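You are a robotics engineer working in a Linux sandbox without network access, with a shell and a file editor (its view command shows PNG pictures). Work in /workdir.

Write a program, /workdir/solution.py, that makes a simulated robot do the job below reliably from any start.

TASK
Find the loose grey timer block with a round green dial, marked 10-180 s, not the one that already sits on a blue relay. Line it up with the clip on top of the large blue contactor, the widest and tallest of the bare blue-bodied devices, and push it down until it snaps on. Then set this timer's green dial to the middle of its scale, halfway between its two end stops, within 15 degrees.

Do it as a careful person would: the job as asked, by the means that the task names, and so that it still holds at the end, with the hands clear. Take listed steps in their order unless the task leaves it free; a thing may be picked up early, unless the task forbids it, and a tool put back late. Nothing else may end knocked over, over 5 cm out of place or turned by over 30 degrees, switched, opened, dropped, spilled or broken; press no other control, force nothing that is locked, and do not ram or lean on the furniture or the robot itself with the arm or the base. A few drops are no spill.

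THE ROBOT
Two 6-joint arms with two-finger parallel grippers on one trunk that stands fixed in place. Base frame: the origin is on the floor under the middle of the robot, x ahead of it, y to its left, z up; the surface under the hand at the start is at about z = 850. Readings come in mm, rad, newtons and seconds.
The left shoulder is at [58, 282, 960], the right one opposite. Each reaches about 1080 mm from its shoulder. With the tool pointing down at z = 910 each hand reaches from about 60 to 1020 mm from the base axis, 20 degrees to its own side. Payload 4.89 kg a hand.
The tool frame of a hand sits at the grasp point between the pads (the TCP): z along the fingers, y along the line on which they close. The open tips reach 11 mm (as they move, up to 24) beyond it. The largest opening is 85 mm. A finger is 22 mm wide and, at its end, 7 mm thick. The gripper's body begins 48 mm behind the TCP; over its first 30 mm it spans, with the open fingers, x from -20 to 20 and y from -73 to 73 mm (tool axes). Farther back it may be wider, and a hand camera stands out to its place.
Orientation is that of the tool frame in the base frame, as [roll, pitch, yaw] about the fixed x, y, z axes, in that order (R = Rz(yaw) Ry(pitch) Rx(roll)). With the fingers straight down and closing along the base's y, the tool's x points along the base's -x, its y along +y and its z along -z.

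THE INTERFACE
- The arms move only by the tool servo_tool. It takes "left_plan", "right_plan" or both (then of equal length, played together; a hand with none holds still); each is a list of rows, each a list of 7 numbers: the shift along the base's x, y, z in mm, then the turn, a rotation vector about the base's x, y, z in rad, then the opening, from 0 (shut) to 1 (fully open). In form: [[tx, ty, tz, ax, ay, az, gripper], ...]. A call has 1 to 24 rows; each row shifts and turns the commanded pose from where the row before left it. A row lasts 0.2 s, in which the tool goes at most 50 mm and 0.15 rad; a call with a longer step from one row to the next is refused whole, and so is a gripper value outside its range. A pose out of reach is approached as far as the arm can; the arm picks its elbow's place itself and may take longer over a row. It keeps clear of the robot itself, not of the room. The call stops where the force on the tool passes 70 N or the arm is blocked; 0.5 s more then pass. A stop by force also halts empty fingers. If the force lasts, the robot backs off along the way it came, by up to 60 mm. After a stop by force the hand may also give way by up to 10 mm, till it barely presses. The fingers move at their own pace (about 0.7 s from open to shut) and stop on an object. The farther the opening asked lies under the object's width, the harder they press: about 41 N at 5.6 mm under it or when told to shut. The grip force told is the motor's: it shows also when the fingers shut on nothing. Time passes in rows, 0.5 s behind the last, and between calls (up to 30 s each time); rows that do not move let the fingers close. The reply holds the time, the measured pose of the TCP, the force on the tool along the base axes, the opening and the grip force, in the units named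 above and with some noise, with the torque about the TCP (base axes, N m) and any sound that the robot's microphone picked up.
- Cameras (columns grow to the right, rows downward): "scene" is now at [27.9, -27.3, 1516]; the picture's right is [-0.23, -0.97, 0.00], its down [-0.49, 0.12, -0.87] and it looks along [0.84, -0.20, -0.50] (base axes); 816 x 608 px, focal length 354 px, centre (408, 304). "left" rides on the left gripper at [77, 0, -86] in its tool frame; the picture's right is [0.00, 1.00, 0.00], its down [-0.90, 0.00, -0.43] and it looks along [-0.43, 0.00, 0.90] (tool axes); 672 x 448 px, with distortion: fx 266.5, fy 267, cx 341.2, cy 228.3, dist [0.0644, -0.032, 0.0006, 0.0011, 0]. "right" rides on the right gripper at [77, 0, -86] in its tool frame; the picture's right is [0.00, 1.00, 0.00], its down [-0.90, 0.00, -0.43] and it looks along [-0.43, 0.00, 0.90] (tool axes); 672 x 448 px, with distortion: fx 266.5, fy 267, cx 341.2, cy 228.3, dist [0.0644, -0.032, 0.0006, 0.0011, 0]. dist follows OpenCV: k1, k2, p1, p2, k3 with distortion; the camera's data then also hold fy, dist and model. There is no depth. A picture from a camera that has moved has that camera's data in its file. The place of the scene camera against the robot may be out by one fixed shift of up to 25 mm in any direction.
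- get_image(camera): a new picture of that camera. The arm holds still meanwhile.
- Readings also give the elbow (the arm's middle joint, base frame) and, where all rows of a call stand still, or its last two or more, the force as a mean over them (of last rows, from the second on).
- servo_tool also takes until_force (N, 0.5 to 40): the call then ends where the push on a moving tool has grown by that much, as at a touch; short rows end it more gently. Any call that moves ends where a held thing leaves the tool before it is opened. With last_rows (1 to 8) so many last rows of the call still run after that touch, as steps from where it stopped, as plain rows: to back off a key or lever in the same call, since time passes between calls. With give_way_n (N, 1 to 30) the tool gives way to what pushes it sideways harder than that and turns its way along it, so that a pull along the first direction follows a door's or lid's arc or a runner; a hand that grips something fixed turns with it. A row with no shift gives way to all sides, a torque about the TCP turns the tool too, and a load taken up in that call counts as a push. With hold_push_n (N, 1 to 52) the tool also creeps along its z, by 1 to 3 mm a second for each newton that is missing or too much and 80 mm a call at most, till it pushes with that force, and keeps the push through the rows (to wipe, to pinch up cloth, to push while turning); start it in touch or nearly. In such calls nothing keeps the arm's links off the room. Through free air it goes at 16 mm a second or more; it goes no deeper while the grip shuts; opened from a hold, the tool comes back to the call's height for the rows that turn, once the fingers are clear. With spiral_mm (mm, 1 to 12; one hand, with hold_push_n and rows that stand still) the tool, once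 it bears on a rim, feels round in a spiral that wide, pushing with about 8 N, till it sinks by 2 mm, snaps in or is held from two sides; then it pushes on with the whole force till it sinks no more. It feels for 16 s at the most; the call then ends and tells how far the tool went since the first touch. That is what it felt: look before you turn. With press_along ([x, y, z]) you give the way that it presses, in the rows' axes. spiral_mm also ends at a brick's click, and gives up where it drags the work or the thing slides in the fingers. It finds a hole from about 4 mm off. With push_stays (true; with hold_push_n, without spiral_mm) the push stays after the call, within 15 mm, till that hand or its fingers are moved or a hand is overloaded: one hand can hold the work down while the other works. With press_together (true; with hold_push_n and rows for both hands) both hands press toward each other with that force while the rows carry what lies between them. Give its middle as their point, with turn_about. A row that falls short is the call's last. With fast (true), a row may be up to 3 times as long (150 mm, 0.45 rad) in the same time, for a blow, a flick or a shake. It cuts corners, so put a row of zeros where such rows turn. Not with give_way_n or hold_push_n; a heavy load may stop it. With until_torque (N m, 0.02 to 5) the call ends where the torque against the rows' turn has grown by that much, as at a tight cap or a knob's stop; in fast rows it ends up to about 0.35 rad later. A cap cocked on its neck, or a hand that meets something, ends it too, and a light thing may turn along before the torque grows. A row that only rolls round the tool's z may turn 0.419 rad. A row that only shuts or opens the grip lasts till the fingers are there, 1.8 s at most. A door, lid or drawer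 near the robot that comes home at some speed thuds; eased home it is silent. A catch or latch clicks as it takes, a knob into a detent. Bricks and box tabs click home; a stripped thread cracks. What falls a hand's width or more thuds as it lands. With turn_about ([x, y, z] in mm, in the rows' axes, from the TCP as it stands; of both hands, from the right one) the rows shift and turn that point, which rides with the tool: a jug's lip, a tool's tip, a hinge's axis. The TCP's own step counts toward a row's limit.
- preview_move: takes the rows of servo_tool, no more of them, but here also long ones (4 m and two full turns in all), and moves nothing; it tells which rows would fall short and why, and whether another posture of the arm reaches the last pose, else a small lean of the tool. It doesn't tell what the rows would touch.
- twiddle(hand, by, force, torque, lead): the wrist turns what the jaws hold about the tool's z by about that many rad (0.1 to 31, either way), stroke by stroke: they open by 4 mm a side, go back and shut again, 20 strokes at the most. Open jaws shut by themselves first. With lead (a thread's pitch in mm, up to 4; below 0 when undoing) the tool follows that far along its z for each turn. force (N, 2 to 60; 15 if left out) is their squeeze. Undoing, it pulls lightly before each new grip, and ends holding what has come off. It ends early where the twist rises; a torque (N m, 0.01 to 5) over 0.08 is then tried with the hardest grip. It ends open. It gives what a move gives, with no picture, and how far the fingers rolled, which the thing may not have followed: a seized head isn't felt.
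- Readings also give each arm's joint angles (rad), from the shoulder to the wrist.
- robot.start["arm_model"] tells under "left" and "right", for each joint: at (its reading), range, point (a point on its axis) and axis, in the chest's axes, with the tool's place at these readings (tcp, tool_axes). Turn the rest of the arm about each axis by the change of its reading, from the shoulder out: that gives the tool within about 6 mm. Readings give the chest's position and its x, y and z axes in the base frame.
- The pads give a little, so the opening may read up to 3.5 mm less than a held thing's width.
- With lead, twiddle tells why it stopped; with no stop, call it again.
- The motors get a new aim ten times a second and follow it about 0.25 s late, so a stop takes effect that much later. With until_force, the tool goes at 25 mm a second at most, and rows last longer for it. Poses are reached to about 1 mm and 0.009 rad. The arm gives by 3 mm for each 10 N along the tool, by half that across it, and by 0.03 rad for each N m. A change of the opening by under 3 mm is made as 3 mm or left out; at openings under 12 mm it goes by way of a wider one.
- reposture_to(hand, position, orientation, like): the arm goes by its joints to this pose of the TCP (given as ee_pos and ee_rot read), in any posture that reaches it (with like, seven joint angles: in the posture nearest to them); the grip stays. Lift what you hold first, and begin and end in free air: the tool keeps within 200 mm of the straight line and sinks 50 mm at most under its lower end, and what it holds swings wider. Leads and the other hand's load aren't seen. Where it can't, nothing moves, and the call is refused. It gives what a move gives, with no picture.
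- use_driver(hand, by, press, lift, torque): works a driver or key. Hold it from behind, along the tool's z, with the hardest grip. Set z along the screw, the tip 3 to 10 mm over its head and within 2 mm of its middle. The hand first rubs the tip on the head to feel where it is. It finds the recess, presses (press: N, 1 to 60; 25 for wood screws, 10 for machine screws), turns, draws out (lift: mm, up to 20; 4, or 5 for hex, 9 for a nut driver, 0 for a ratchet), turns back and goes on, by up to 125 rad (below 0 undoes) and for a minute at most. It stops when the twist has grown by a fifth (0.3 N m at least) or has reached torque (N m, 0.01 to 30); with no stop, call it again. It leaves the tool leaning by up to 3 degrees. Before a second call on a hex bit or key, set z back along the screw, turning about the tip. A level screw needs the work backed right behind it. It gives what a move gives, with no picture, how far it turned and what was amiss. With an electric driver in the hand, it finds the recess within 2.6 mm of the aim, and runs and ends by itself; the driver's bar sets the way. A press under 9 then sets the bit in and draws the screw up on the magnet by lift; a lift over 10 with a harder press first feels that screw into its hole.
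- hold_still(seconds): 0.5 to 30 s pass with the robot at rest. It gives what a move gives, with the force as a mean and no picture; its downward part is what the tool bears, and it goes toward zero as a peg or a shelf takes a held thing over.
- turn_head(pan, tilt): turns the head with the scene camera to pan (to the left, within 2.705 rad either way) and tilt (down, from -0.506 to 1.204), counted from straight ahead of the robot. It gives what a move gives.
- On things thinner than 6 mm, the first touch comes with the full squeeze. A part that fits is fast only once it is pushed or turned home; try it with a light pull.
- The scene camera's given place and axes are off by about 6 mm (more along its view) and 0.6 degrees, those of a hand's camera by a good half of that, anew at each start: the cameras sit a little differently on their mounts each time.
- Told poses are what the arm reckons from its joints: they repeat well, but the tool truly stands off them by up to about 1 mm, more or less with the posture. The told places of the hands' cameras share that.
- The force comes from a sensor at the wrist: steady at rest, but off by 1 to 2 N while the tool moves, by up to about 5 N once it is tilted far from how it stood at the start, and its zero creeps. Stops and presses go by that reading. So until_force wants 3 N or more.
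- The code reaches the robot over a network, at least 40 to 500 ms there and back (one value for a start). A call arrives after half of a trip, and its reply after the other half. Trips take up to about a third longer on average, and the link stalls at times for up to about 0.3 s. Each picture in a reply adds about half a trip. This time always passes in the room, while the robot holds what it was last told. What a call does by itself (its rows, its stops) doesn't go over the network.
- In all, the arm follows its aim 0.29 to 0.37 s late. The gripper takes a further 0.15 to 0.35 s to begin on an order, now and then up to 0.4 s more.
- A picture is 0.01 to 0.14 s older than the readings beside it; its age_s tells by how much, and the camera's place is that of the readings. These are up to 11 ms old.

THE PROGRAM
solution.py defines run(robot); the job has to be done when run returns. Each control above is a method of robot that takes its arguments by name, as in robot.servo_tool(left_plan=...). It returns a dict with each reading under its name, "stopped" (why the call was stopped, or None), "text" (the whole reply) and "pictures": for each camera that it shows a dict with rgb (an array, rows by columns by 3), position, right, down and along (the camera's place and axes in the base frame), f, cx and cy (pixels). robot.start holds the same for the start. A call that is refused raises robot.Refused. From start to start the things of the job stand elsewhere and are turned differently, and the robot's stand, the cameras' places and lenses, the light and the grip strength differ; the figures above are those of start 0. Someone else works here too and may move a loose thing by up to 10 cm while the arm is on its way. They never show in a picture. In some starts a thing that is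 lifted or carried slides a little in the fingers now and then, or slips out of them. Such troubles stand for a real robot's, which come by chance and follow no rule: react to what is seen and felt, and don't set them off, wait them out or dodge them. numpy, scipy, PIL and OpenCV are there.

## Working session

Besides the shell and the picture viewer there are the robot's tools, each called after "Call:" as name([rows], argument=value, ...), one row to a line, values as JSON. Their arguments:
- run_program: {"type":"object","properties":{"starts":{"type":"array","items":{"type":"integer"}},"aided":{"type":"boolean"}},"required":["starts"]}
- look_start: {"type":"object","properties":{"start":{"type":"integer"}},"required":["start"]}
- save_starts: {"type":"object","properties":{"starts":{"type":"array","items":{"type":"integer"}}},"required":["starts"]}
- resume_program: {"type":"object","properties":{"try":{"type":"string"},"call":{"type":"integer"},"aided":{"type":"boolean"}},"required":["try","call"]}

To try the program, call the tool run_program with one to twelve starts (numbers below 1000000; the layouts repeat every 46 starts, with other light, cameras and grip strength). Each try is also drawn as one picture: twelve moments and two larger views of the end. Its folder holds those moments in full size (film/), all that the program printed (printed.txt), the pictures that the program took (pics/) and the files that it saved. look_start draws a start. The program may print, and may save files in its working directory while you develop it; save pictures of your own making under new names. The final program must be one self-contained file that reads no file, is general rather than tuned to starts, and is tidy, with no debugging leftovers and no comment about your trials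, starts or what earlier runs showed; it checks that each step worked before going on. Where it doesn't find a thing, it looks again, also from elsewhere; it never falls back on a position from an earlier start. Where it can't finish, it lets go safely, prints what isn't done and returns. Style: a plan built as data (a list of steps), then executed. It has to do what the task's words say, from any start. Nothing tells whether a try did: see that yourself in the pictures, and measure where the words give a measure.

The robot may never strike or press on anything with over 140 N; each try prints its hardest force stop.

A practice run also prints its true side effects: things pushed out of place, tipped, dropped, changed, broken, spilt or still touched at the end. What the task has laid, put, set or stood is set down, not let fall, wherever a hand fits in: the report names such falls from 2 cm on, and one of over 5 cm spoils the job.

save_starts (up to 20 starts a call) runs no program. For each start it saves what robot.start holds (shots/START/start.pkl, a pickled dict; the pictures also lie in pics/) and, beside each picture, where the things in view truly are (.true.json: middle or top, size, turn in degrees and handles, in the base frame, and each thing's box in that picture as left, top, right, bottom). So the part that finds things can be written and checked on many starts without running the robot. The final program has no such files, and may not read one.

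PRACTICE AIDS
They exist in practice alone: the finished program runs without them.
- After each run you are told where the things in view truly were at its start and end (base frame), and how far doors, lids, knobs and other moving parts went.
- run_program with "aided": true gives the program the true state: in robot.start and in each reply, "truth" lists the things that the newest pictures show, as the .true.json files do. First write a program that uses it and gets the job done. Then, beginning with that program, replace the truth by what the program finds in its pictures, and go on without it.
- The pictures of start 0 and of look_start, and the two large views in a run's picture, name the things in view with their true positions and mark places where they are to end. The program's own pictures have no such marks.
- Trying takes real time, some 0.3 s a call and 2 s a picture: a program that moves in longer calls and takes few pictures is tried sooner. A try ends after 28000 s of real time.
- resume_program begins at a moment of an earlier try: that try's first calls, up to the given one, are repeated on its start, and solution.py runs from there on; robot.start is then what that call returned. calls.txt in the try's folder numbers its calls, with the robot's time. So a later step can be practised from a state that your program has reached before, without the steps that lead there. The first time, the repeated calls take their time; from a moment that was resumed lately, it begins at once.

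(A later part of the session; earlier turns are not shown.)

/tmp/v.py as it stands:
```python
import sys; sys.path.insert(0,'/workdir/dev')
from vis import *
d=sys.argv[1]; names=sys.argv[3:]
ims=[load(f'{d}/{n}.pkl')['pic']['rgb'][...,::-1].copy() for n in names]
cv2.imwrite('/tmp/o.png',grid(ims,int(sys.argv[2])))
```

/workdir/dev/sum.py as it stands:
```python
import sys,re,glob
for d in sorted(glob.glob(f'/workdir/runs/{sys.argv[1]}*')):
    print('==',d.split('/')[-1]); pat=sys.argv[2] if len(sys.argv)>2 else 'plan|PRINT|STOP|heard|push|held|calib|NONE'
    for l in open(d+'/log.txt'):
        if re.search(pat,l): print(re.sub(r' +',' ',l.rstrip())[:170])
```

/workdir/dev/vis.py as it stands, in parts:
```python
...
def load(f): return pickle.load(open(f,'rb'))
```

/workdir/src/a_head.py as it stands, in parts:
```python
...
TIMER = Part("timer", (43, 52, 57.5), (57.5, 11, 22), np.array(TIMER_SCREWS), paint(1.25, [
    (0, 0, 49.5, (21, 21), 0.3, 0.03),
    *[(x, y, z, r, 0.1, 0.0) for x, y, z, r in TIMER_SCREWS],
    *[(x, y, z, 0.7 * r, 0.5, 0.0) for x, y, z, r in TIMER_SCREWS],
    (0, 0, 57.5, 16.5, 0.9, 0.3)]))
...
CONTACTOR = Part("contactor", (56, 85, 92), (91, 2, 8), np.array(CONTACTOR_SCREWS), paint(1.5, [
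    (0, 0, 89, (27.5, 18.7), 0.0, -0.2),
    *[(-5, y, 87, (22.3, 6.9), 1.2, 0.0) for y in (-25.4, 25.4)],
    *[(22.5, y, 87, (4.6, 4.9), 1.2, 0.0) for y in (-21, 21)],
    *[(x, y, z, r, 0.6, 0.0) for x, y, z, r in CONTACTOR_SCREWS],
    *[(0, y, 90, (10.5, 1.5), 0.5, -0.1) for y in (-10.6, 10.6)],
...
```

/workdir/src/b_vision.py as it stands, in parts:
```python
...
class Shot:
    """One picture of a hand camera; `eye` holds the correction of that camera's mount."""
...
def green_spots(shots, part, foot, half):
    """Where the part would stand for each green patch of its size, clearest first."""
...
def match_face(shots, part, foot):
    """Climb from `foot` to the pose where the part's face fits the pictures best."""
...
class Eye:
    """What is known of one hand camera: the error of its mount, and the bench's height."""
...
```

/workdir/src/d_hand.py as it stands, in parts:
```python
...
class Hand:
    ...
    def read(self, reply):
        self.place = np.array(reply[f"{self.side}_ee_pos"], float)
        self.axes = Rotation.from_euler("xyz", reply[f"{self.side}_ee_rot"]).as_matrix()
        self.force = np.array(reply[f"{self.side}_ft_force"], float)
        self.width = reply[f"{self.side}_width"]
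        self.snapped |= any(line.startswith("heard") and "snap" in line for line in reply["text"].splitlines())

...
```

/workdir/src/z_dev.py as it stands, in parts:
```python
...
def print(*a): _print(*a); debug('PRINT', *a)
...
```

Call:
run_program(starts=[0,10,15,45], aided=true)

```text
start 0: the program ran to its end; ended at 207 s after 107 calls; force stops 0; side effects: none; picture: runs/014_start0/film.png
truly, at the start (base frame, mm): large contactor middle [978.0, -62.0, 896.0], turned -8.0 degrees; 10-180 s delay dial middle [830.0, -70.0, 903.0], turned to -90.0 degrees (shut -135.0, open 135.0); level timer mode dial middle [749.0, 188.0, 915.0], turned to -0.0 degrees (shut -135.0, open 135.0); level timer range dial middle [762.0, 189.0, 915.0], turned to -0.0 degrees (shut -135.0, open 135.0); contact block plunger middle [748.0, 333.0, 887.0], slid to -0.0 (shut 0.0, open 3.0); level timer time dial middle [775.0, 189.0, 917.0], turned to -0.0 degrees (shut -135.0, open 135.0); float switch middle [760.0, 243.0, 871.0], turned -112.0 degrees; auxiliary contact block middle [748.0, 346.0, 869.0], turned -91.0 degrees; label flap middle [813.0, 307.0, 912.0], turned to -0.0 degrees (shut 0.0, open 100.0); float middle [755.0, 246.0, 865.0], slid to 5.0 (shut 0.0, open 8.0); float switch lead middle [794.0, 215.0, 899.0]; contact block plunger middle [749.0, 386.0, 887.0], slid to -0.0 (shut 0.0, open 3.0); contact block catch middle [728.0, 347.0, 858.0], turned to -0.0 degrees (shut 0.0, open 16.0); level timer middle [765.0, 186.0, 882.0], turned -88.0 degrees; phase monitor middle [773.0, 163.0, 890.0], turned -90.0 degrees; auxiliary contact block middle [749.0, 399.0, 869.0], turned -90.0 degrees
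truly, at the end (base frame, mm): large contactor middle [979.0, -61.0, 896.0], turned -9.0 degrees; 10-180 s delay dial middle [979.0, -59.0, 993.0], turned to 0.3 degrees (shut -135.0, open 135.0); pneumatic timer middle [979.0, -59.0, 965.0], turned -9.0 degrees; timer release catch middle [976.0, -80.0, 959.0], turned to -0.0 degrees (shut 0.0, open 16.0); power relay middle [1025.0, 32.0, 863.0], turned -92.0 degrees; starter start button middle [820.0, 70.0, 926.0], slid to 0.0 (shut 0.0, open 4.0); latching relay middle [1013.0, 84.0, 861.0], turned -87.0 degrees; dimmer module middle [1083.0, 39.0, 862.0], turned -94.0 degrees; starter stop button middle [819.0, 86.0, 922.0], slid to 4.0 (shut 0.0, open 4.0); current dial middle [819.0, 100.0, 926.0], turned to 0.0 degrees (shut -135.0, open 135.0); motor starter middle [819.0, 84.0, 887.0], turned -89.0 degrees; contact carrier middle [914.0, 169.0, 924.0], slid to -0.0 (shut 0.0, open 4.0); sealed relay middle [1108.0, 89.0, 860.0], turned -75.0 degrees; contactor test plunger middle [1020.0, 188.0, 938.0], slid to -0.0 (shut 0.0, open 4.0); solid-state relay middle [1056.0, 130.0, 861.0], turned -89.0 degrees; power module middle [1158.0, 41.0, 860.0], turned -80.0 degrees
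truly, parts that move: 10-180 s delay dial turns from -135 (shut) to 135 (open) degrees: -90 at the start, -90.1 to 0.3 on the way, 0.3 at the end; level timer mode dial turns from -135 (shut) to 135 (open) degrees: -0 at the start, -0 to -0 on the way, -0 at the end; level timer range dial turns from -135 (shut) to 135 (open) degrees: -0 at the start, -0 to -0 on the way, -0 at the end; contact block plunger slides from 0 (shut) to 3 (open) mm: -0 at the start, -0 to -0 on the way, -0 at the end; level timer time dial turns from -135 (shut) to 135 (open) degrees: -0 at the start, -0 to -0 on the way, -0 at the end; label flap turns from 0 (shut) to 100 (open) degrees: -0 at the start, -0 to -0 on the way, -0 at the end; float slides from 0 (shut) to 8 (open) mm: 5 at the start, 5 to 5 on the way, 5 at the end; contact block catch turns from 0 (shut) to 16 (open) degrees: -0 at the start, -0 to -0 on the way, -0 at the end
The timer is on the contactor and its dial is at mid-scale.

start 10: the program ran to its end; ended at 496 s after 235 calls; force stops 0; side effects: pressed on coil tester lid with the arm or base; picture: runs/014_start10/film.png
truly, at the start (base frame, mm): large contactor middle [1041.0, -77.0, 896.0], turned 151.0 degrees; 10-180 s delay dial middle [780.0, -70.0, 903.0], turned to -90.0 degrees (shut -135.0, open 135.0); level timer mode dial middle [699.0, 188.0, 915.0], turned to -0.0 degrees (shut -135.0, open 135.0); level timer range dial middle [712.0, 189.0, 915.0], turned to -0.0 degrees (shut -135.0, open 135.0); level timer time dial middle [725.0, 189.0, 917.0], turned to -0.0 degrees (shut -135.0, open 135.0); time relay middle [723.0, 142.0, 890.0], turned -90.0 degrees; time relay middle [724.0, 119.0, 890.0],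 turned -90.0 degrees; phase monitor middle [723.0, 163.0, 890.0], turned -90.0 degrees; current dial middle [769.0, 100.0, 926.0], turned to 0.0 degrees (shut -135.0, open 135.0); level timer middle [715.0, 186.0, 882.0], turned -88.0 degrees; starter stop button middle [769.0, 86.0, 922.0], slid to 4.0 (shut 0.0, open 4.0); starter start button middle [770.0, 70.0, 926.0], slid to 0.0 (shut 0.0, open 4.0); float switch lead middle [744.0, 215.0, 899.0]; push-button contact block middle [698.0, 71.0, 863.0], turned -87.0 degrees; float switch middle [710.0, 243.0, 871.0], turned -112.0 degrees; float middle [705.0, 246.0, 865.0], slid to 5.0 (shut 0.0, open 8.0)
truly, at the end (base frame, mm): large contactor middle [1041.0, -77.0, 896.0], turned 151.0 degrees; 10-180 s delay dial middle [780.0, -70.0, 903.0], turned to -90.0 degrees (shut -135.0, open 135.0); contact carrier middle [1040.0, -78.0, 938.0], slid to -0.0 (shut 0.0, open 4.0); dimmer module middle [1033.0, 39.0, 862.0], turned -94.0 degrees; power relay middle [975.0, 32.0, 863.0], turned -92.0 degrees; power module middle [1108.0, 41.0, 860.0], turned -80.0 degrees; latching relay middle [963.0, 84.0, 861.0], turned -87.0 degrees; sealed relay middle [1058.0, 89.0, 860.0], turned -75.0 degrees; flat-pin relay socket middle [1116.0, 97.0, 864.0], turned -85.0 degrees; solid-state relay middle [1006.0, 130.0, 861.0], turned -89.0 degrees; pneumatic timer middle [780.0, -70.0, 875.0], turned -90.0 degrees; contactor tester probe lid middle [991.0, -392.0, 999.0], turned to -0.0 degrees (shut 0.0, open 130.0); flat-pin relay socket middle [1113.0, 133.0, 864.0], turned -87.0 degrees; contactor test plunger middle [970.0, 188.0, 938.0], slid to -0.0 (shut 0.0, open 4.0); contactor test plunger middle [1076.0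, 189.0, 938.0], slid to -0.0 (shut 0.0, open 4.0); timer release catch middle [759.0, -70.0, 869.0], turned to -0.0 degrees (shut 0.0, open 16.0)
truly, parts that move: 10-180 s delay dial turns from -135 (shut) to 135 (open) degrees: -90 at the start, -90 to -90 on the way, -90 at the end; level timer mode dial turns from -135 (shut) to 135 (open) degrees: -0 at the start, -0 to -0 on the way, -0 at the end; level timer range dial turns from -135 (shut) to 135 (open) degrees: -0 at the start, -0 to -0 on the way, -0 at the end; level timer time dial turns from -135 (shut) to 135 (open) degrees: -0 at the start, -0 to -0 on the way, -0 at the end; current dial turns from -135 (shut) to 135 (open) degrees: 0 at the start, 0 to 0 on the way, 0 at the end; starter stop button slides from 0 (shut) to 4 (open) mm: 4 at the start, 4 to 4 on the way, 4 at the end; starter start button slides from 0 (shut) to 4 (open) mm: 0 at the start, 0 to 0 on the way, 0 at the end; float slides from 0 (shut) to 8 (open) mm: 5 at the start, 5 to 5 on the way, 5 at the end
Could not bring them within one arm's reach: something is in the way of the fingers.
Could not bring them within one arm's reach: something is in the way of the fingers.
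Could not bring them within one arm's reach: something is in the way of the fingers.
Could not bring them within one arm's reach: something is in the way of the fingers.
Could not bring them within one arm's reach: something is in the way of the fingers.
Could not bring them within one arm's reach: something is in the way of the fingers.
Could not bring them within one arm's reach: something is in the way of the fingers.
Could not bring them within one arm's reach: something is in the way of the fingers.
Could not bring them within one arm's reach: something is in the way of the fingers.
Not done: find the timer and the contactor; measure them from close by; bring them within one arm's reach; pick up the timer; snap it onto the contactor; set the dial to mid-scale; take the hands away.

start 15: the program ran to its end; ended at 321 s after 235 calls; force stops 0; side effects: air timer tipped; picture: runs/014_start15/film.png
truly, at the start (base frame, mm): large contactor middle [1016.0, 16.0, 896.0], turned -92.0 degrees; 10-180 s delay dial middle [880.0, -20.0, 903.0], turned to -90.0 degrees (shut -135.0, open 135.0); green box middle [860.0, -300.0, 888.0], turned -90.0 degrees; red box middle [855.0, -525.0, 888.0], turned -90.0 degrees; terminal screwdriver middle [865.0, -165.0, 865.0], turned -2.0 degrees; level timer mode dial middle [799.0, 239.0, 915.0], turned to -0.0 degrees (shut -135.0, open 135.0); level timer range dial middle [812.0, 239.0, 915.0], turned to -0.0 degrees (shut -135.0, open 135.0); level timer time dial middle [825.0, 240.0, 917.0], turned to -0.0 degrees (shut -135.0, open 135.0); phase monitor middle [823.0, 213.0, 890.0], turned -90.0 degrees; level timer middle [815.0, 236.0, 882.0], turned -88.0 degrees; time relay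 middle [823.0, 192.0, 890.0], turned -90.0 degrees; contactor test plunger middle [820.0, -684.0, 935.0], slid to -0.0 (shut 0.0, open 4.0); time relay middle [824.0, 169.0, 890.0], turned -90.0 degrees; float switch middle [810.0, 293.0, 871.0], turned -112.0 degrees; float middle [805.0, 296.0, 865.0], slid to 5.0 (shut 0.0, open 8.0); float switch lead middle [844.0, 265.0, 899.0]
truly, at the end (base frame, mm): large contactor middle [1016.0, 16.0, 896.0], turned -92.0 degrees; 10-180 s delay dial middle [819.0, -18.0, 874.0], turned to -90.0 degrees (shut -135.0, open 135.0); starter start button middle [870.0, 120.0, 926.0], slid to 0.0 (shut 0.0, open 4.0); pneumatic timer middle [847.0, -21.0, 878.0], turned -95.0 degrees; starter stop button middle [869.0, 136.0, 922.0], slid to 4.0 (shut 0.0, open 4.0); current dial middle [869.0, 150.0, 926.0], turned to 0.0 degrees (shut -135.0, open 135.0); time relay time dial middle [828.0, 198.0, 931.0], turned to 0.0 degrees (shut -135.0, open 135.0); timer release catch middle [856.0, -21.0, 858.0], turned to -0.0 degrees (shut 0.0, open 16.0); push-button contact block middle [798.0, 121.0, 863.0], turned -87.0 degrees; motor starter middle [869.0, 134.0, 887.0], turned -89.0 degrees; time relay middle [824.0, 169.0, 890.0], turned -90.0 degrees; time relay middle [823.0, 192.0, 890.0], turned -90.0 degrees; contact carrier middle [1017.0, 16.0, 938.0], slid to -0.0 (shut 0.0, open 4.0); level timer mode dial middle [799.0, 239.0, 915.0], turned to -0.0 degrees (shut -135.0, open 135.0); level timer range dial middle [812.0, 239.0, 915.0], turned to -0.0 degrees (shut -135.0, open 135.0); phase monitor middle [823.0, 213.0, 890.0], turned -90.0 degrees
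truly, parts that move: 10-180 s delay dial turns from -135 (shut) to 135 (open) degrees: -90 at the start, -90 to -90 on the way, -90 at the end; level timer mode dial turns from -135 (shut) to 135 (open) degrees: -0 at the start, -0 to -0 on the way, -0 at the end; level timer range dial turns from -135 (shut) to 135 (open) degrees: -0 at the start, -0 to -0 on the way, -0 at the end; level timer time dial turns from -135 (shut) to 135 (open) degrees: -0 at the start, -0 to -0 on the way, -0 at the end; contactor test plunger slides from 0 (shut) to 4 (open) mm: -0 at the start, -0 to -0 on the way, -0 at the end; float slides from 0 (shut) to 8 (open) mm: 5 at the start, 5 to 5 on the way, 5 at the end; contact block catch turns from 0 (shut) to 16 (open) degrees: -0 at the start, -0 to -0 on the way, -0 at the end; timer release catch turns from 0 (shut) to 16 (open) degrees: -0 at the start, -0 to -0 on the way, -0 at the end
Could not find the timer and the contactor: the timer or the contactor is not in sight.
Could not bring them within one arm's reach: the close views do not agree.
Could not find the timer and the contactor: the timer or the contactor is not in sight.
Could not find the timer and the contactor: the timer or the contactor is not in sight.
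Could not find the timer and the contactor: the timer or the contactor is not in sight.
Could not find the timer and the contactor: the timer or the contactor is not in sight.
Could not pick up the timer: the left hand was stopped: stopped in row 5 (left hand): the held thing left the tool; the commanded pose is now the measured one.
Could not find the timer and the contactor: the timer or the contactor is not in sight.
Could not find the timer and the contactor: the timer or the contactor is not in sight.
Not done: find the timer and the contactor; measure them from close by; bring them within one arm's reach; pick up the timer; snap it onto the contactor; set the dial to mid-scale; take the hands away.

start 45: the program ran to its end; ended at 246 s after 164 calls; force stops 0; side effects: none; picture: runs/014_start45/film.png
truly, at the start (base frame, mm): large contactor middle [736.0, -9.0, 896.0], turned -37.0 degrees; 10-180 s delay dial middle [830.0, -70.0, 903.0], turned to -90.0 degrees (shut -135.0, open 135.0); level timer mode dial middle [749.0, 189.0, 915.0], turned to -0.0 degrees (shut -135.0, open 135.0); level timer range dial middle [762.0, 189.0, 915.0], turned to -0.0 degrees (shut -135.0, open 135.0); level timer time dial middle [775.0, 190.0, 917.0], turned to -0.0 degrees (shut -135.0, open 135.0); phase monitor middle [773.0, 163.0, 890.0], turned -90.0 degrees; time relay middle [773.0, 142.0, 890.0], turned -90.0 degrees; time relay middle [774.0, 119.0, 890.0], turned -90.0 degrees; level timer middle [765.0, 186.0, 882.0], turned -88.0 degrees; float switch lead middle [794.0, 215.0, 899.0]; current dial middle [819.0, 100.0, 926.0], turned to 0.0 degrees (shut -135.0, open 135.0); float switch middle [760.0, 243.0, 871.0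], turned -112.0 degrees; starter stop button middle [819.0, 86.0, 922.0], slid to 4.0 (shut 0.0, open 4.0); float middle [755.0, 246.0, 865.0], slid to 5.0 (shut 0.0, open 8.0); starter start button middle [820.0, 70.0, 926.0], slid to 0.0 (shut 0.0, open 4.0); push-button contact block middle [748.0, 71.0, 863.0], turned -87.0 degrees
truly, at the end (base frame, mm): large contactor middle [736.0, -9.0, 896.0], turned -37.0 degrees; 10-180 s delay dial middle [830.0, -70.0, 903.0], turned to -90.0 degrees (shut -135.0, open 135.0); level timer time dial middle [775.0, 190.0, 917.0], turned to -0.0 degrees (shut -135.0, open 135.0); level timer range dial middle [762.0, 189.0, 915.0], turned to -0.0 degrees (shut -135.0, open 135.0); level timer mode dial middle [749.0, 189.0, 915.0], turned to -0.0 degrees (shut -135.0, open 135.0); current dial middle [819.0, 100.0, 926.0], turned to 0.0 degrees (shut -135.0, open 135.0); starter stop button middle [819.0, 86.0, 922.0], slid to 4.0 (shut 0.0, open 4.0); starter start button middle [820.0, 70.0, 926.0], slid to 0.0 (shut 0.0, open 4.0); float switch lead middle [794.0, 215.0, 899.0]; phase monitor middle [773.0, 163.0, 890.0], turned -90.0 degrees; time relay middle [773.0, 142.0, 890.0], turned -90.0 degrees; time relay middle [774.0, 119.0, 890.0], turned -90.0 degrees; level timer middle [765.0, 186.0, 882.0], turned -88.0 degrees; contact carrier middle [914.0, 169.0, 924.0], slid to -0.0 (shut 0.0, open 4.0); contact carrier middle [910.0, 222.0, 924.0], slid to -0.0 (shut 0.0, open 4.0); motor starter middle [819.0, 84.0, 887.0], turned -89.0 degrees
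truly, parts that move: 10-180 s delay dial turns from -135 (shut) to 135 (open) degrees: -90 at the start, -90 to -90 on the way, -90 at the end; level timer mode dial turns from -135 (shut) to 135 (open) degrees: -0 at the start, -0 to -0 on the way, -0 at the end; level timer range dial turns from -135 (shut) to 135 (open) degrees: -0 at the start, -0 to -0 on the way, -0 at the end; level timer time dial turns from -135 (shut) to 135 (open) degrees: -0 at the start, -0 to -0 on the way, -0 at the end; current dial turns from -135 (shut) to 135 (open) degrees: 0 at the start, 0 to 0 on the way, 0 at the end; starter stop button slides from 0 (shut) to 4 (open) mm: 4 at the start, 4 to 4 on the way, 4 at the end; float slides from 0 (shut) to 8 (open) mm: 5 at the start, 5 to 5 on the way, 5 at the end; starter start button slides from 0 (shut) to 4 (open) mm: 0 at the start, 0 to 0 on the way, 0 at the end
Could not find the timer and the contactor: the timer or the contactor is not in sight.
Could not find the timer and the contactor: the timer or the contactor is not in sight.
Could not find the timer and the contactor: the timer or the contactor is not in sight.
Could not find the timer and the contactor: the timer or the contactor is not in sight.
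Could not find the timer and the contactor: the timer or the contactor is not in sight.
Could not find the timer and the contactor: the timer or the contactor is not in sight.
Could not find the timer and the contactor: the timer or the contactor is not in sight.
Could not find the timer and the contactor: the timer or the contactor is not in sight.
Could not find the timer and the contactor: the timer or the contactor is not in sight.
Not done: find the timer and the contactor; measure them from close by; bring them within one arm's reach; pick up the timer; snap it onto the contactor; set the dial to mid-scale; take the hands away.
```

```bash
cd /workdir; python3 dev/sum.py 014_start0 'plan|PRINT|STOP|heard|push|held|calib|NONE|grip|pressed|turned|dial -?[0-9.]+ 0'; head -22 runs/014_start10/log.txt | cut -c1-150; echo; python3 dev/sum.py 014_start15 'plan|STOP|heard|push|held|calib|NONE|took|done|truth' | head -40
```

```text
== 014_start0
[44s c25] calib right 0.16 [-1.6 -2.4 -2.7] [ 0.2 -0.2 0.2] 851.01
[56s c33] plan timer right tilt 15 90>120
[94s c49] plan seat right tilt 35 299>352
[124s c62] held [-27. 0.9 43.9] -0.34 [909.3 -52.8 967.5] y-7.9 tilt 34.9>34.9
[134s c67] heard: snap
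[136s c68] push [-0.2 0.4 -0.2] [-0.8 -0.8 0.8] True
[140s c72] dial -90.00 0.68 352.29
[169s c84] grip 32.80 [ 0.2 -0.1 0.5] [ 0.5 -0.3 0.3] [55. 78. 24.]
[171s c85] pressed [-0.9 -0.3 0.2] [-0.7 1.7 23.1]
[174s c86] turned [-0.9 0.2 0.1] [ 0.9 -2.1 20.5]
[179s c90] dial -38.00 0.70 351.21
[194s c99] grip 33.50 [-0.1 0. -0. ] [-0.6 -0.1 1.3] [45. 60. 22.]
[196s c100] pressed [-0.9 -0.2 -0.4] [ 0.1 1.1 22.4]
[198s c101] turned [-1.2 0.1 -0.3] [-1.6 -2.2 21.1]
[203s c105] dial 0.00 0.67 351.00
[207s c107] PRINT The timer is on the contactor and its dial is at mid-scale.
[10s c4]   truth pneum [780, -70, 875] y-90 t0 large [1041, -77, 896] y151 t0  dial -90 catch -0
[11s c6] done find the timer and the contactor
[37s c25]  calib right 0.10 [ 3.5 -3.4 -4.1] [ 0.1 -0.4  0.1] 850.00
[41s c29]  see timer [780.1 -70.7 850. ] y90.0 off 69.1
[47s c33]  see contactor [1040.   -78.4  850. ] y151.5 off 5.8
[47s c33] done measure them from close by
[47s c33]  plan contactor right tilt 55 61>43
[68s c40]   truth pneum [780, -70, 875] y-90 t0 large [1041, -77, 896] y151 t0  dial -90
[68s c40]  see contactor [1040.   -78.1  850. ] y151.5 off 0.3
[72s c41] STOP stopped in row 6 (right hand): the arm was blocked (forearm on something outside); the commanded pose is now the measured one
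[72s c41] PRINT Could not bring them within one arm's reach: something is in the way of the fingers.
[88s c48]   truth pneum [780, -70, 875] y-90 t0 large [1041, -77, 896] y151 t0  dial -90 catch -0
[90s c50] done find the timer and the contactor
[94s c53]  see timer [779.9 -70.7 850. ] y-90.0 off 0.6
[99s c57]  see contactor [1040.1  -78.4  850. ] y151.5 off 0.6
[99s c57] done measure them from close by
[99s c57]  plan contactor right tilt 55 61>43
[121s c64]   truth pneum [780, -70, 875] y-90 t0 large [1041, -77, 896] y151 t0  dial -90
[121s c64]  see contactor [1040.2  -78.   850. ] y151.5 off 0.5
[124s c65] STOP stopped in row 6 (right hand): the arm was blocked (forearm on something outside); the commanded pose is now the measured one
[124s c65] PRINT Could not bring them within one arm's reach: something is in the way of the fingers.
[140s c72]   truth pneum [780, -70, 875] y-90 t0 large [1041, -77, 896] y151 t0  dial -90 catch -0

== 014_start15
[8s c4] truth pneum [880, -20, 875] y-90 t0 large [1016, 16, 896] y-92 t0 dial -90 catch -0
[18s c12] truth pneum [880, -20, 875] y-90 t0 large [1016, 16, 896] y-92 t0 dial -90
[19s c14] truth pneum [880, -20, 875] y-90 t0 large [1016, 16, 896] y-92 t0 dial -90 catch -0
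[24s c18] truth large [1016, 16, 896] y-92 t0 dial -90
[29s c22] truth pneum [880, -20, 875] y-90 t0 large [1016, 16, 896] y-92 t0 dial -90 catch -0
[31s c24] done find the timer and the contactor
[35s c27] truth pneum [880, -20, 875] y-90 t0 large [1016, 16, 896] y-92 t0 dial -90
[39s c31] truth pneum [880, -20, 875] y-90 t0 large [1016, 16, 896] y-92 t0 dial -90 catch -0
[57s c43] calib right 0.19 [ 1.2 1.6 -7.4] [ 0.1 -0.2 -0.2] 850.31
[66s c51] truth pneum [880, -20, 875] y-90 t0 large [1016, 16, 896] y-92 t0 dial -90
[66s c51] done measure them from close by
[66s c51] plan seat left tilt 50 -0>-2
[90s c66] truth pneum [880, -20, 875] y-90 t0 large [1016, 16, 896] y-92 t0 dial -90 catch -0
[119s c86] truth large [1016, 16, 896] y-92 t0 dial -90 catch -0
[123s c88] truth pneum [880, -20, 875] y-90 t0 large [1016, 16, 896] y-92 t0 dial -90 catch -0
[130s c94] truth large [1016, 16, 896] y-92 t0 dial -90
[136s c98] truth pneum [880, -20, 875] y-90 t0 large [1016, 16, 896] y-92 t0 dial -90 catch -0
[142s c104] truth large [1016, 16, 896] y-92 t0 dial -90 catch -0
[146s c106] truth pneum [880, -20, 875] y-90 t0 large [1016, 16, 896] y-92 t0 dial -90 catch -0
[152s c112] truth large [1016, 16, 896] y-92 t0 dial -90
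[158s c116] truth pneum [880, -20, 875] y-90 t0 large [1016, 16, 896] y-92 t0 dial -90 catch -0
[163s c122] truth large [1016, 16, 896] y-92 t0 dial -90 catch -0
[167s c124] truth pneum [880, -20, 875] y-90 t0 large [1016, 16, 896] y-92 t0 dial -90 catch -0
[174s c130] truth large [1016, 16, 896] y-92 t0 dial -90
[180s c134] truth pneum [880, -20, 875] y-90 t0 large [1016, 16, 896] y-92 t0 dial -90 catch -0
[186s c140] truth large [1016, 16, 896] y-92 t0 dial -90 catch -0
[190s c142] truth pneum [880, -20, 875] y-90 t0 large [1016, 16, 896] y-92 t0 dial -90 catch -0
[196s c148] truth large [1016, 16, 896] y-92 t0 dial -90
[202s c152] truth pneum [880, -20, 875] y-90 t0 large [1016, 16, 896] y-92 t0 dial -90 catch -0
[208s c158] truth large [1016, 16, 896] y-92 t0 dial -90 catch -0
[208s c158] done find the timer and the contactor
[212s c161] truth pneum [880, -20, 875] y-90 t0 large [1016, 16, 896] y-92 t0 dial -90 catch -0
[217s c165] done measure them from close by
[217s c165] plan seat left tilt 50 -0>-2
[229s c171] truth pneum [880, -20, 875] y-90 t0 large [1016, 16, 896] y-92 t0 dial -90
[238s c179] truth pneum [880, -20, 875] y-90 t0 large [1016, 16, 896] y-92 t0 dial -90 catch -0
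[249s c187] calib left 0.12 [0.4 1.6 5.1] [ 0.1 -0.2 0. ] 850.32
[249s c187] done bring them within one arm's reach
[261s c194] took 42.80 [-24.1 -0.8 31.1]
```

View /workdir/runs/014_start10/film.png

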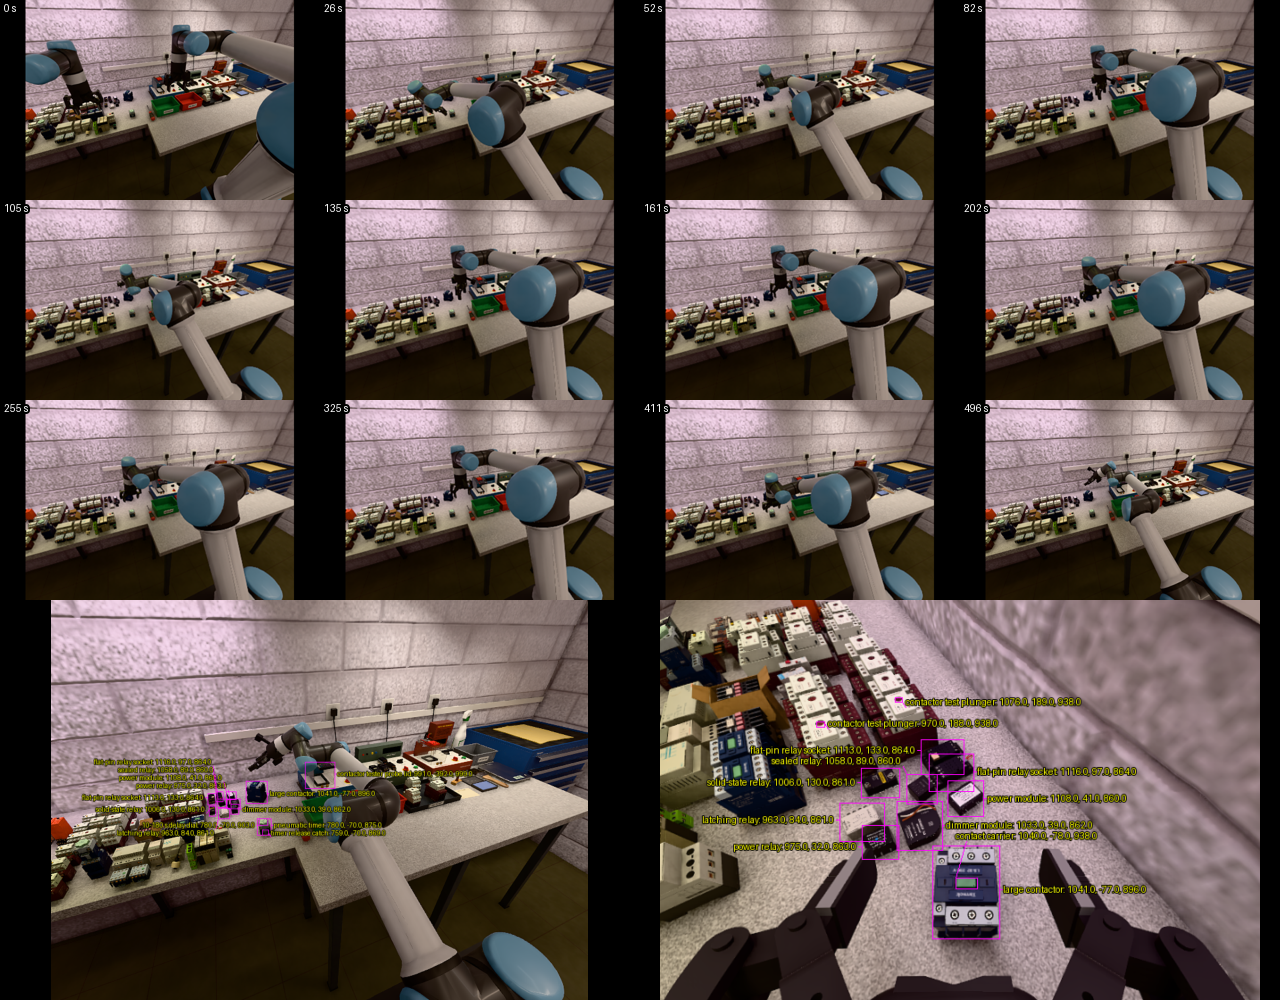

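```bash
cd /workdir; cat > dev/sv.py <<'E'
import sys,glob,time,pickle,os
exec(open('/workdir/src/a_head.py').read()+open('/workdir/src/b_vision.py').read())
np.set_printoptions(precision=1,suppress=True,linewidth=160)
def go(fs):
    ds=[pickle.load(open(f,'rb')) for f in fs]; T={t['name']:t for d in ds for t in d['truth'] or []}; eye=Eye()
    ss=[Shot(d['pic'],eye) for d in ds]; o=fs[0][9:-4]
    mid=np.mean([d['last']['right_ee_pos'] for d in ds],axis=0)+[130,0,0]; mid[2]=850
    for part,n in((TIMER,'pneumatic timer'),(CONTACTOR,'large contactor')):
        foot=np.array(T[n]['centre']) if n in T else np.zeros(3)
        res=[match_face(ss,part,p) for p in green_spots(ss,part,mid,300)]
        good=[(i,r) for i,r in enumerate(res) if np.linalg.norm(r[1][:2]-foot[:2])<15]
        bad=sorted([(round(float(r[0]),2),round(r[1][2]-850)) for r in res if np.linalg.norm(r[1][:2]-foot[:2])>=15],reverse=True)[:3]
        o+=f' | {part.name[0]} '+' '.join(f'#{i} {r[0]:.2f} z{r[1][2]-850:.0f}' for i,r in good)+f' bad {bad}'
    print(o)
if __name__=='__main__':
  for d in sys.argv[2:]:
    fs=sorted(glob.glob(d+'/p*.pkl'))
    for k in range(int(sys.argv[1])): go(fs[2*k:2*k+2])
E
python3 dev/sv.py 4 runs/014_start15 runs/014_start45; python3 dev/sv.py 1 runs/014_start0 runs/014_start10 runs/013_start2; tail -25 runs/014_start15/log.txt | grep -v truth | cut -c1-200; ls runs/014_start15/p2*.pkl | head -4 | xargs -n1 basename | tr '\n' ' '; grep -E "^ *(19[0-9]|200)\b" runs/014_start15/calls.txt | cut -c1-120
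python3 /tmp/v.py runs/014_start45 2 p004 p006; cp /tmp/o.png /tmp/o1.png; python3 /tmp/v.py runs/014_start15 2 $(ls runs/014_start15/p2*.pkl | head -2 | xargs -n1 basename | sed s/.pkl//); python3 -c "
import cv2,numpy as np
cv2.imwrite('/tmp/o.png',np.vstack([cv2.imread('/tmp/o1.png'),cv2.imread('/tmp/o.png')]))"
```

```text
start15/p004 | t  bad [(0.41, -12), (0.39, 5), (0.38, -11)] | c #1 0.69 z-8 bad [(0.4, -44), (0.29, 10), (0.28, 3)]
start15/p008 | t  bad [(0.43, -16), (0.42, 10), (0.42, -41)] | c #1 0.65 z-8 bad [(0.39, -40), (0.38, -40), (0.36, 0)]
start15/p012 | t  bad [(0.43, -1), (0.42, -11), (0.37, 5)] | c #0 0.69 z-8 bad [(0.33, -27), (0.32, -26), (0.24, 27)]
start15/p016 | t  bad [(0.48, 5), (0.44, -18), (0.37, 4)] | c #1 0.69 z-8 bad [(0.42, -47), (0.39, -52), (0.34, -31)]
start45/p004 | t #0 0.77 z-6 bad [(0.46, -1), (0.44, -14), (0.35, -11)] | c #0 0.53 z-7 bad [(0.45, -52), (0.41, -48), (0.25, -27)]
start45/p008 | t #3 0.71 z-7 bad [(0.49, 4), (0.42, -33), (0.4, -22)] | c #1 0.69 z-9 bad [(0.45, -45), (0.45, -45), (0.31, -19)]
start45/p012 | t #9 0.35 z4 bad [(0.43, -14), (0.37, 0), (0.34, 1)] | c  bad [(0.25, -29), (0.25, -36), (0.21, 56)]
start45/p016 | t  bad [(0.7, -8), (0.45, -9), (0.42, 4)] | c #4 0.49 z-8 bad [(0.49, -52), (0.46, -52), (0.31, -30)]
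start0/p004 | t #0 0.81 z-1 bad [(0.49, 2), (0.38, -42), (0.34, -24)] | c #1 0.81 z-2 bad [(0.5, -41), (0.46, -41), (0.31, 4)]
start10/p004 | t #2 0.77 z-4 bad [(0.43, -4), (0.4, -7), (0.39, -27)] | c #2 0.81 z-6 bad [(0.46, -46), (0.42, -34), (0.25, -26)]
start2/p004 | t #2 0.76 z-5 bad [(0.52, 4), (0.44, -5), (0.43, -12)] | c #0 0.76 z-5 bad [(0.45, -41), (0.45, -45), (0.22, 23)]
[196s c148] PRINT Could not find the timer and the contactor: the timer or the contactor is not in sight.
[208s c158] done find the timer and the contactor
[212s c161]  see timer [880.1 -20.2 850.3] y-90.1 off 30.5
[217s c165]  see contactor [1017.2   15.6  850.3] y-92.4 off 1.3
[217s c165] done measure them from close by
[217s c165]  plan seat left tilt 50 -0>-2
[249s c187]  calib left 0.12 [0.4 1.6 5.1] [ 0.1 -0.2  0. ] 850.32
[249s c187] done bring them within one arm's reach
[253s c191]  see timer [880.  -19.3 850.3] y-89.9 off 3.1
[261s c194]  took 42.80 [-24.1  -0.8  31.1]
[263s c195] STOP stopped in row 5 (left hand): the held thing left the tool; the commanded pose is now the measured one
[263s c195] PRINT Could not pick up the timer: the left hand was stopped: stopped in row 5 (left hand): the held thing left the tool; the commanded pose is now the measured one.
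[292s c215] PRINT Could not find the timer and the contactor: the timer or the contactor is not in sight.
[317s c233] PRINT Could not find the timer and the contactor: the timer or the contactor is not in sight.
[321s c235] PRINT Not done: find the timer and the contactor; measure them from close by; bring them within one arm's reach; pick up the timer; snap it onto the contactor; set the dial to mid-scale; t
p201.pkl p203.pkl p205.pkl p207.pkl 190 253.4 s servo_tool
191 253.7 s get_image
192 254.9 s servo_tool
193 259.1 s servo_tool
194 261.2 s servo_tool
195 262.8 s servo_tool
196 264.5 s servo_tool
197 265.5 s servo_tool
198 266.5 s servo_tool
199 270.4 s servo_tool
200 273.4 s servo_tool
```

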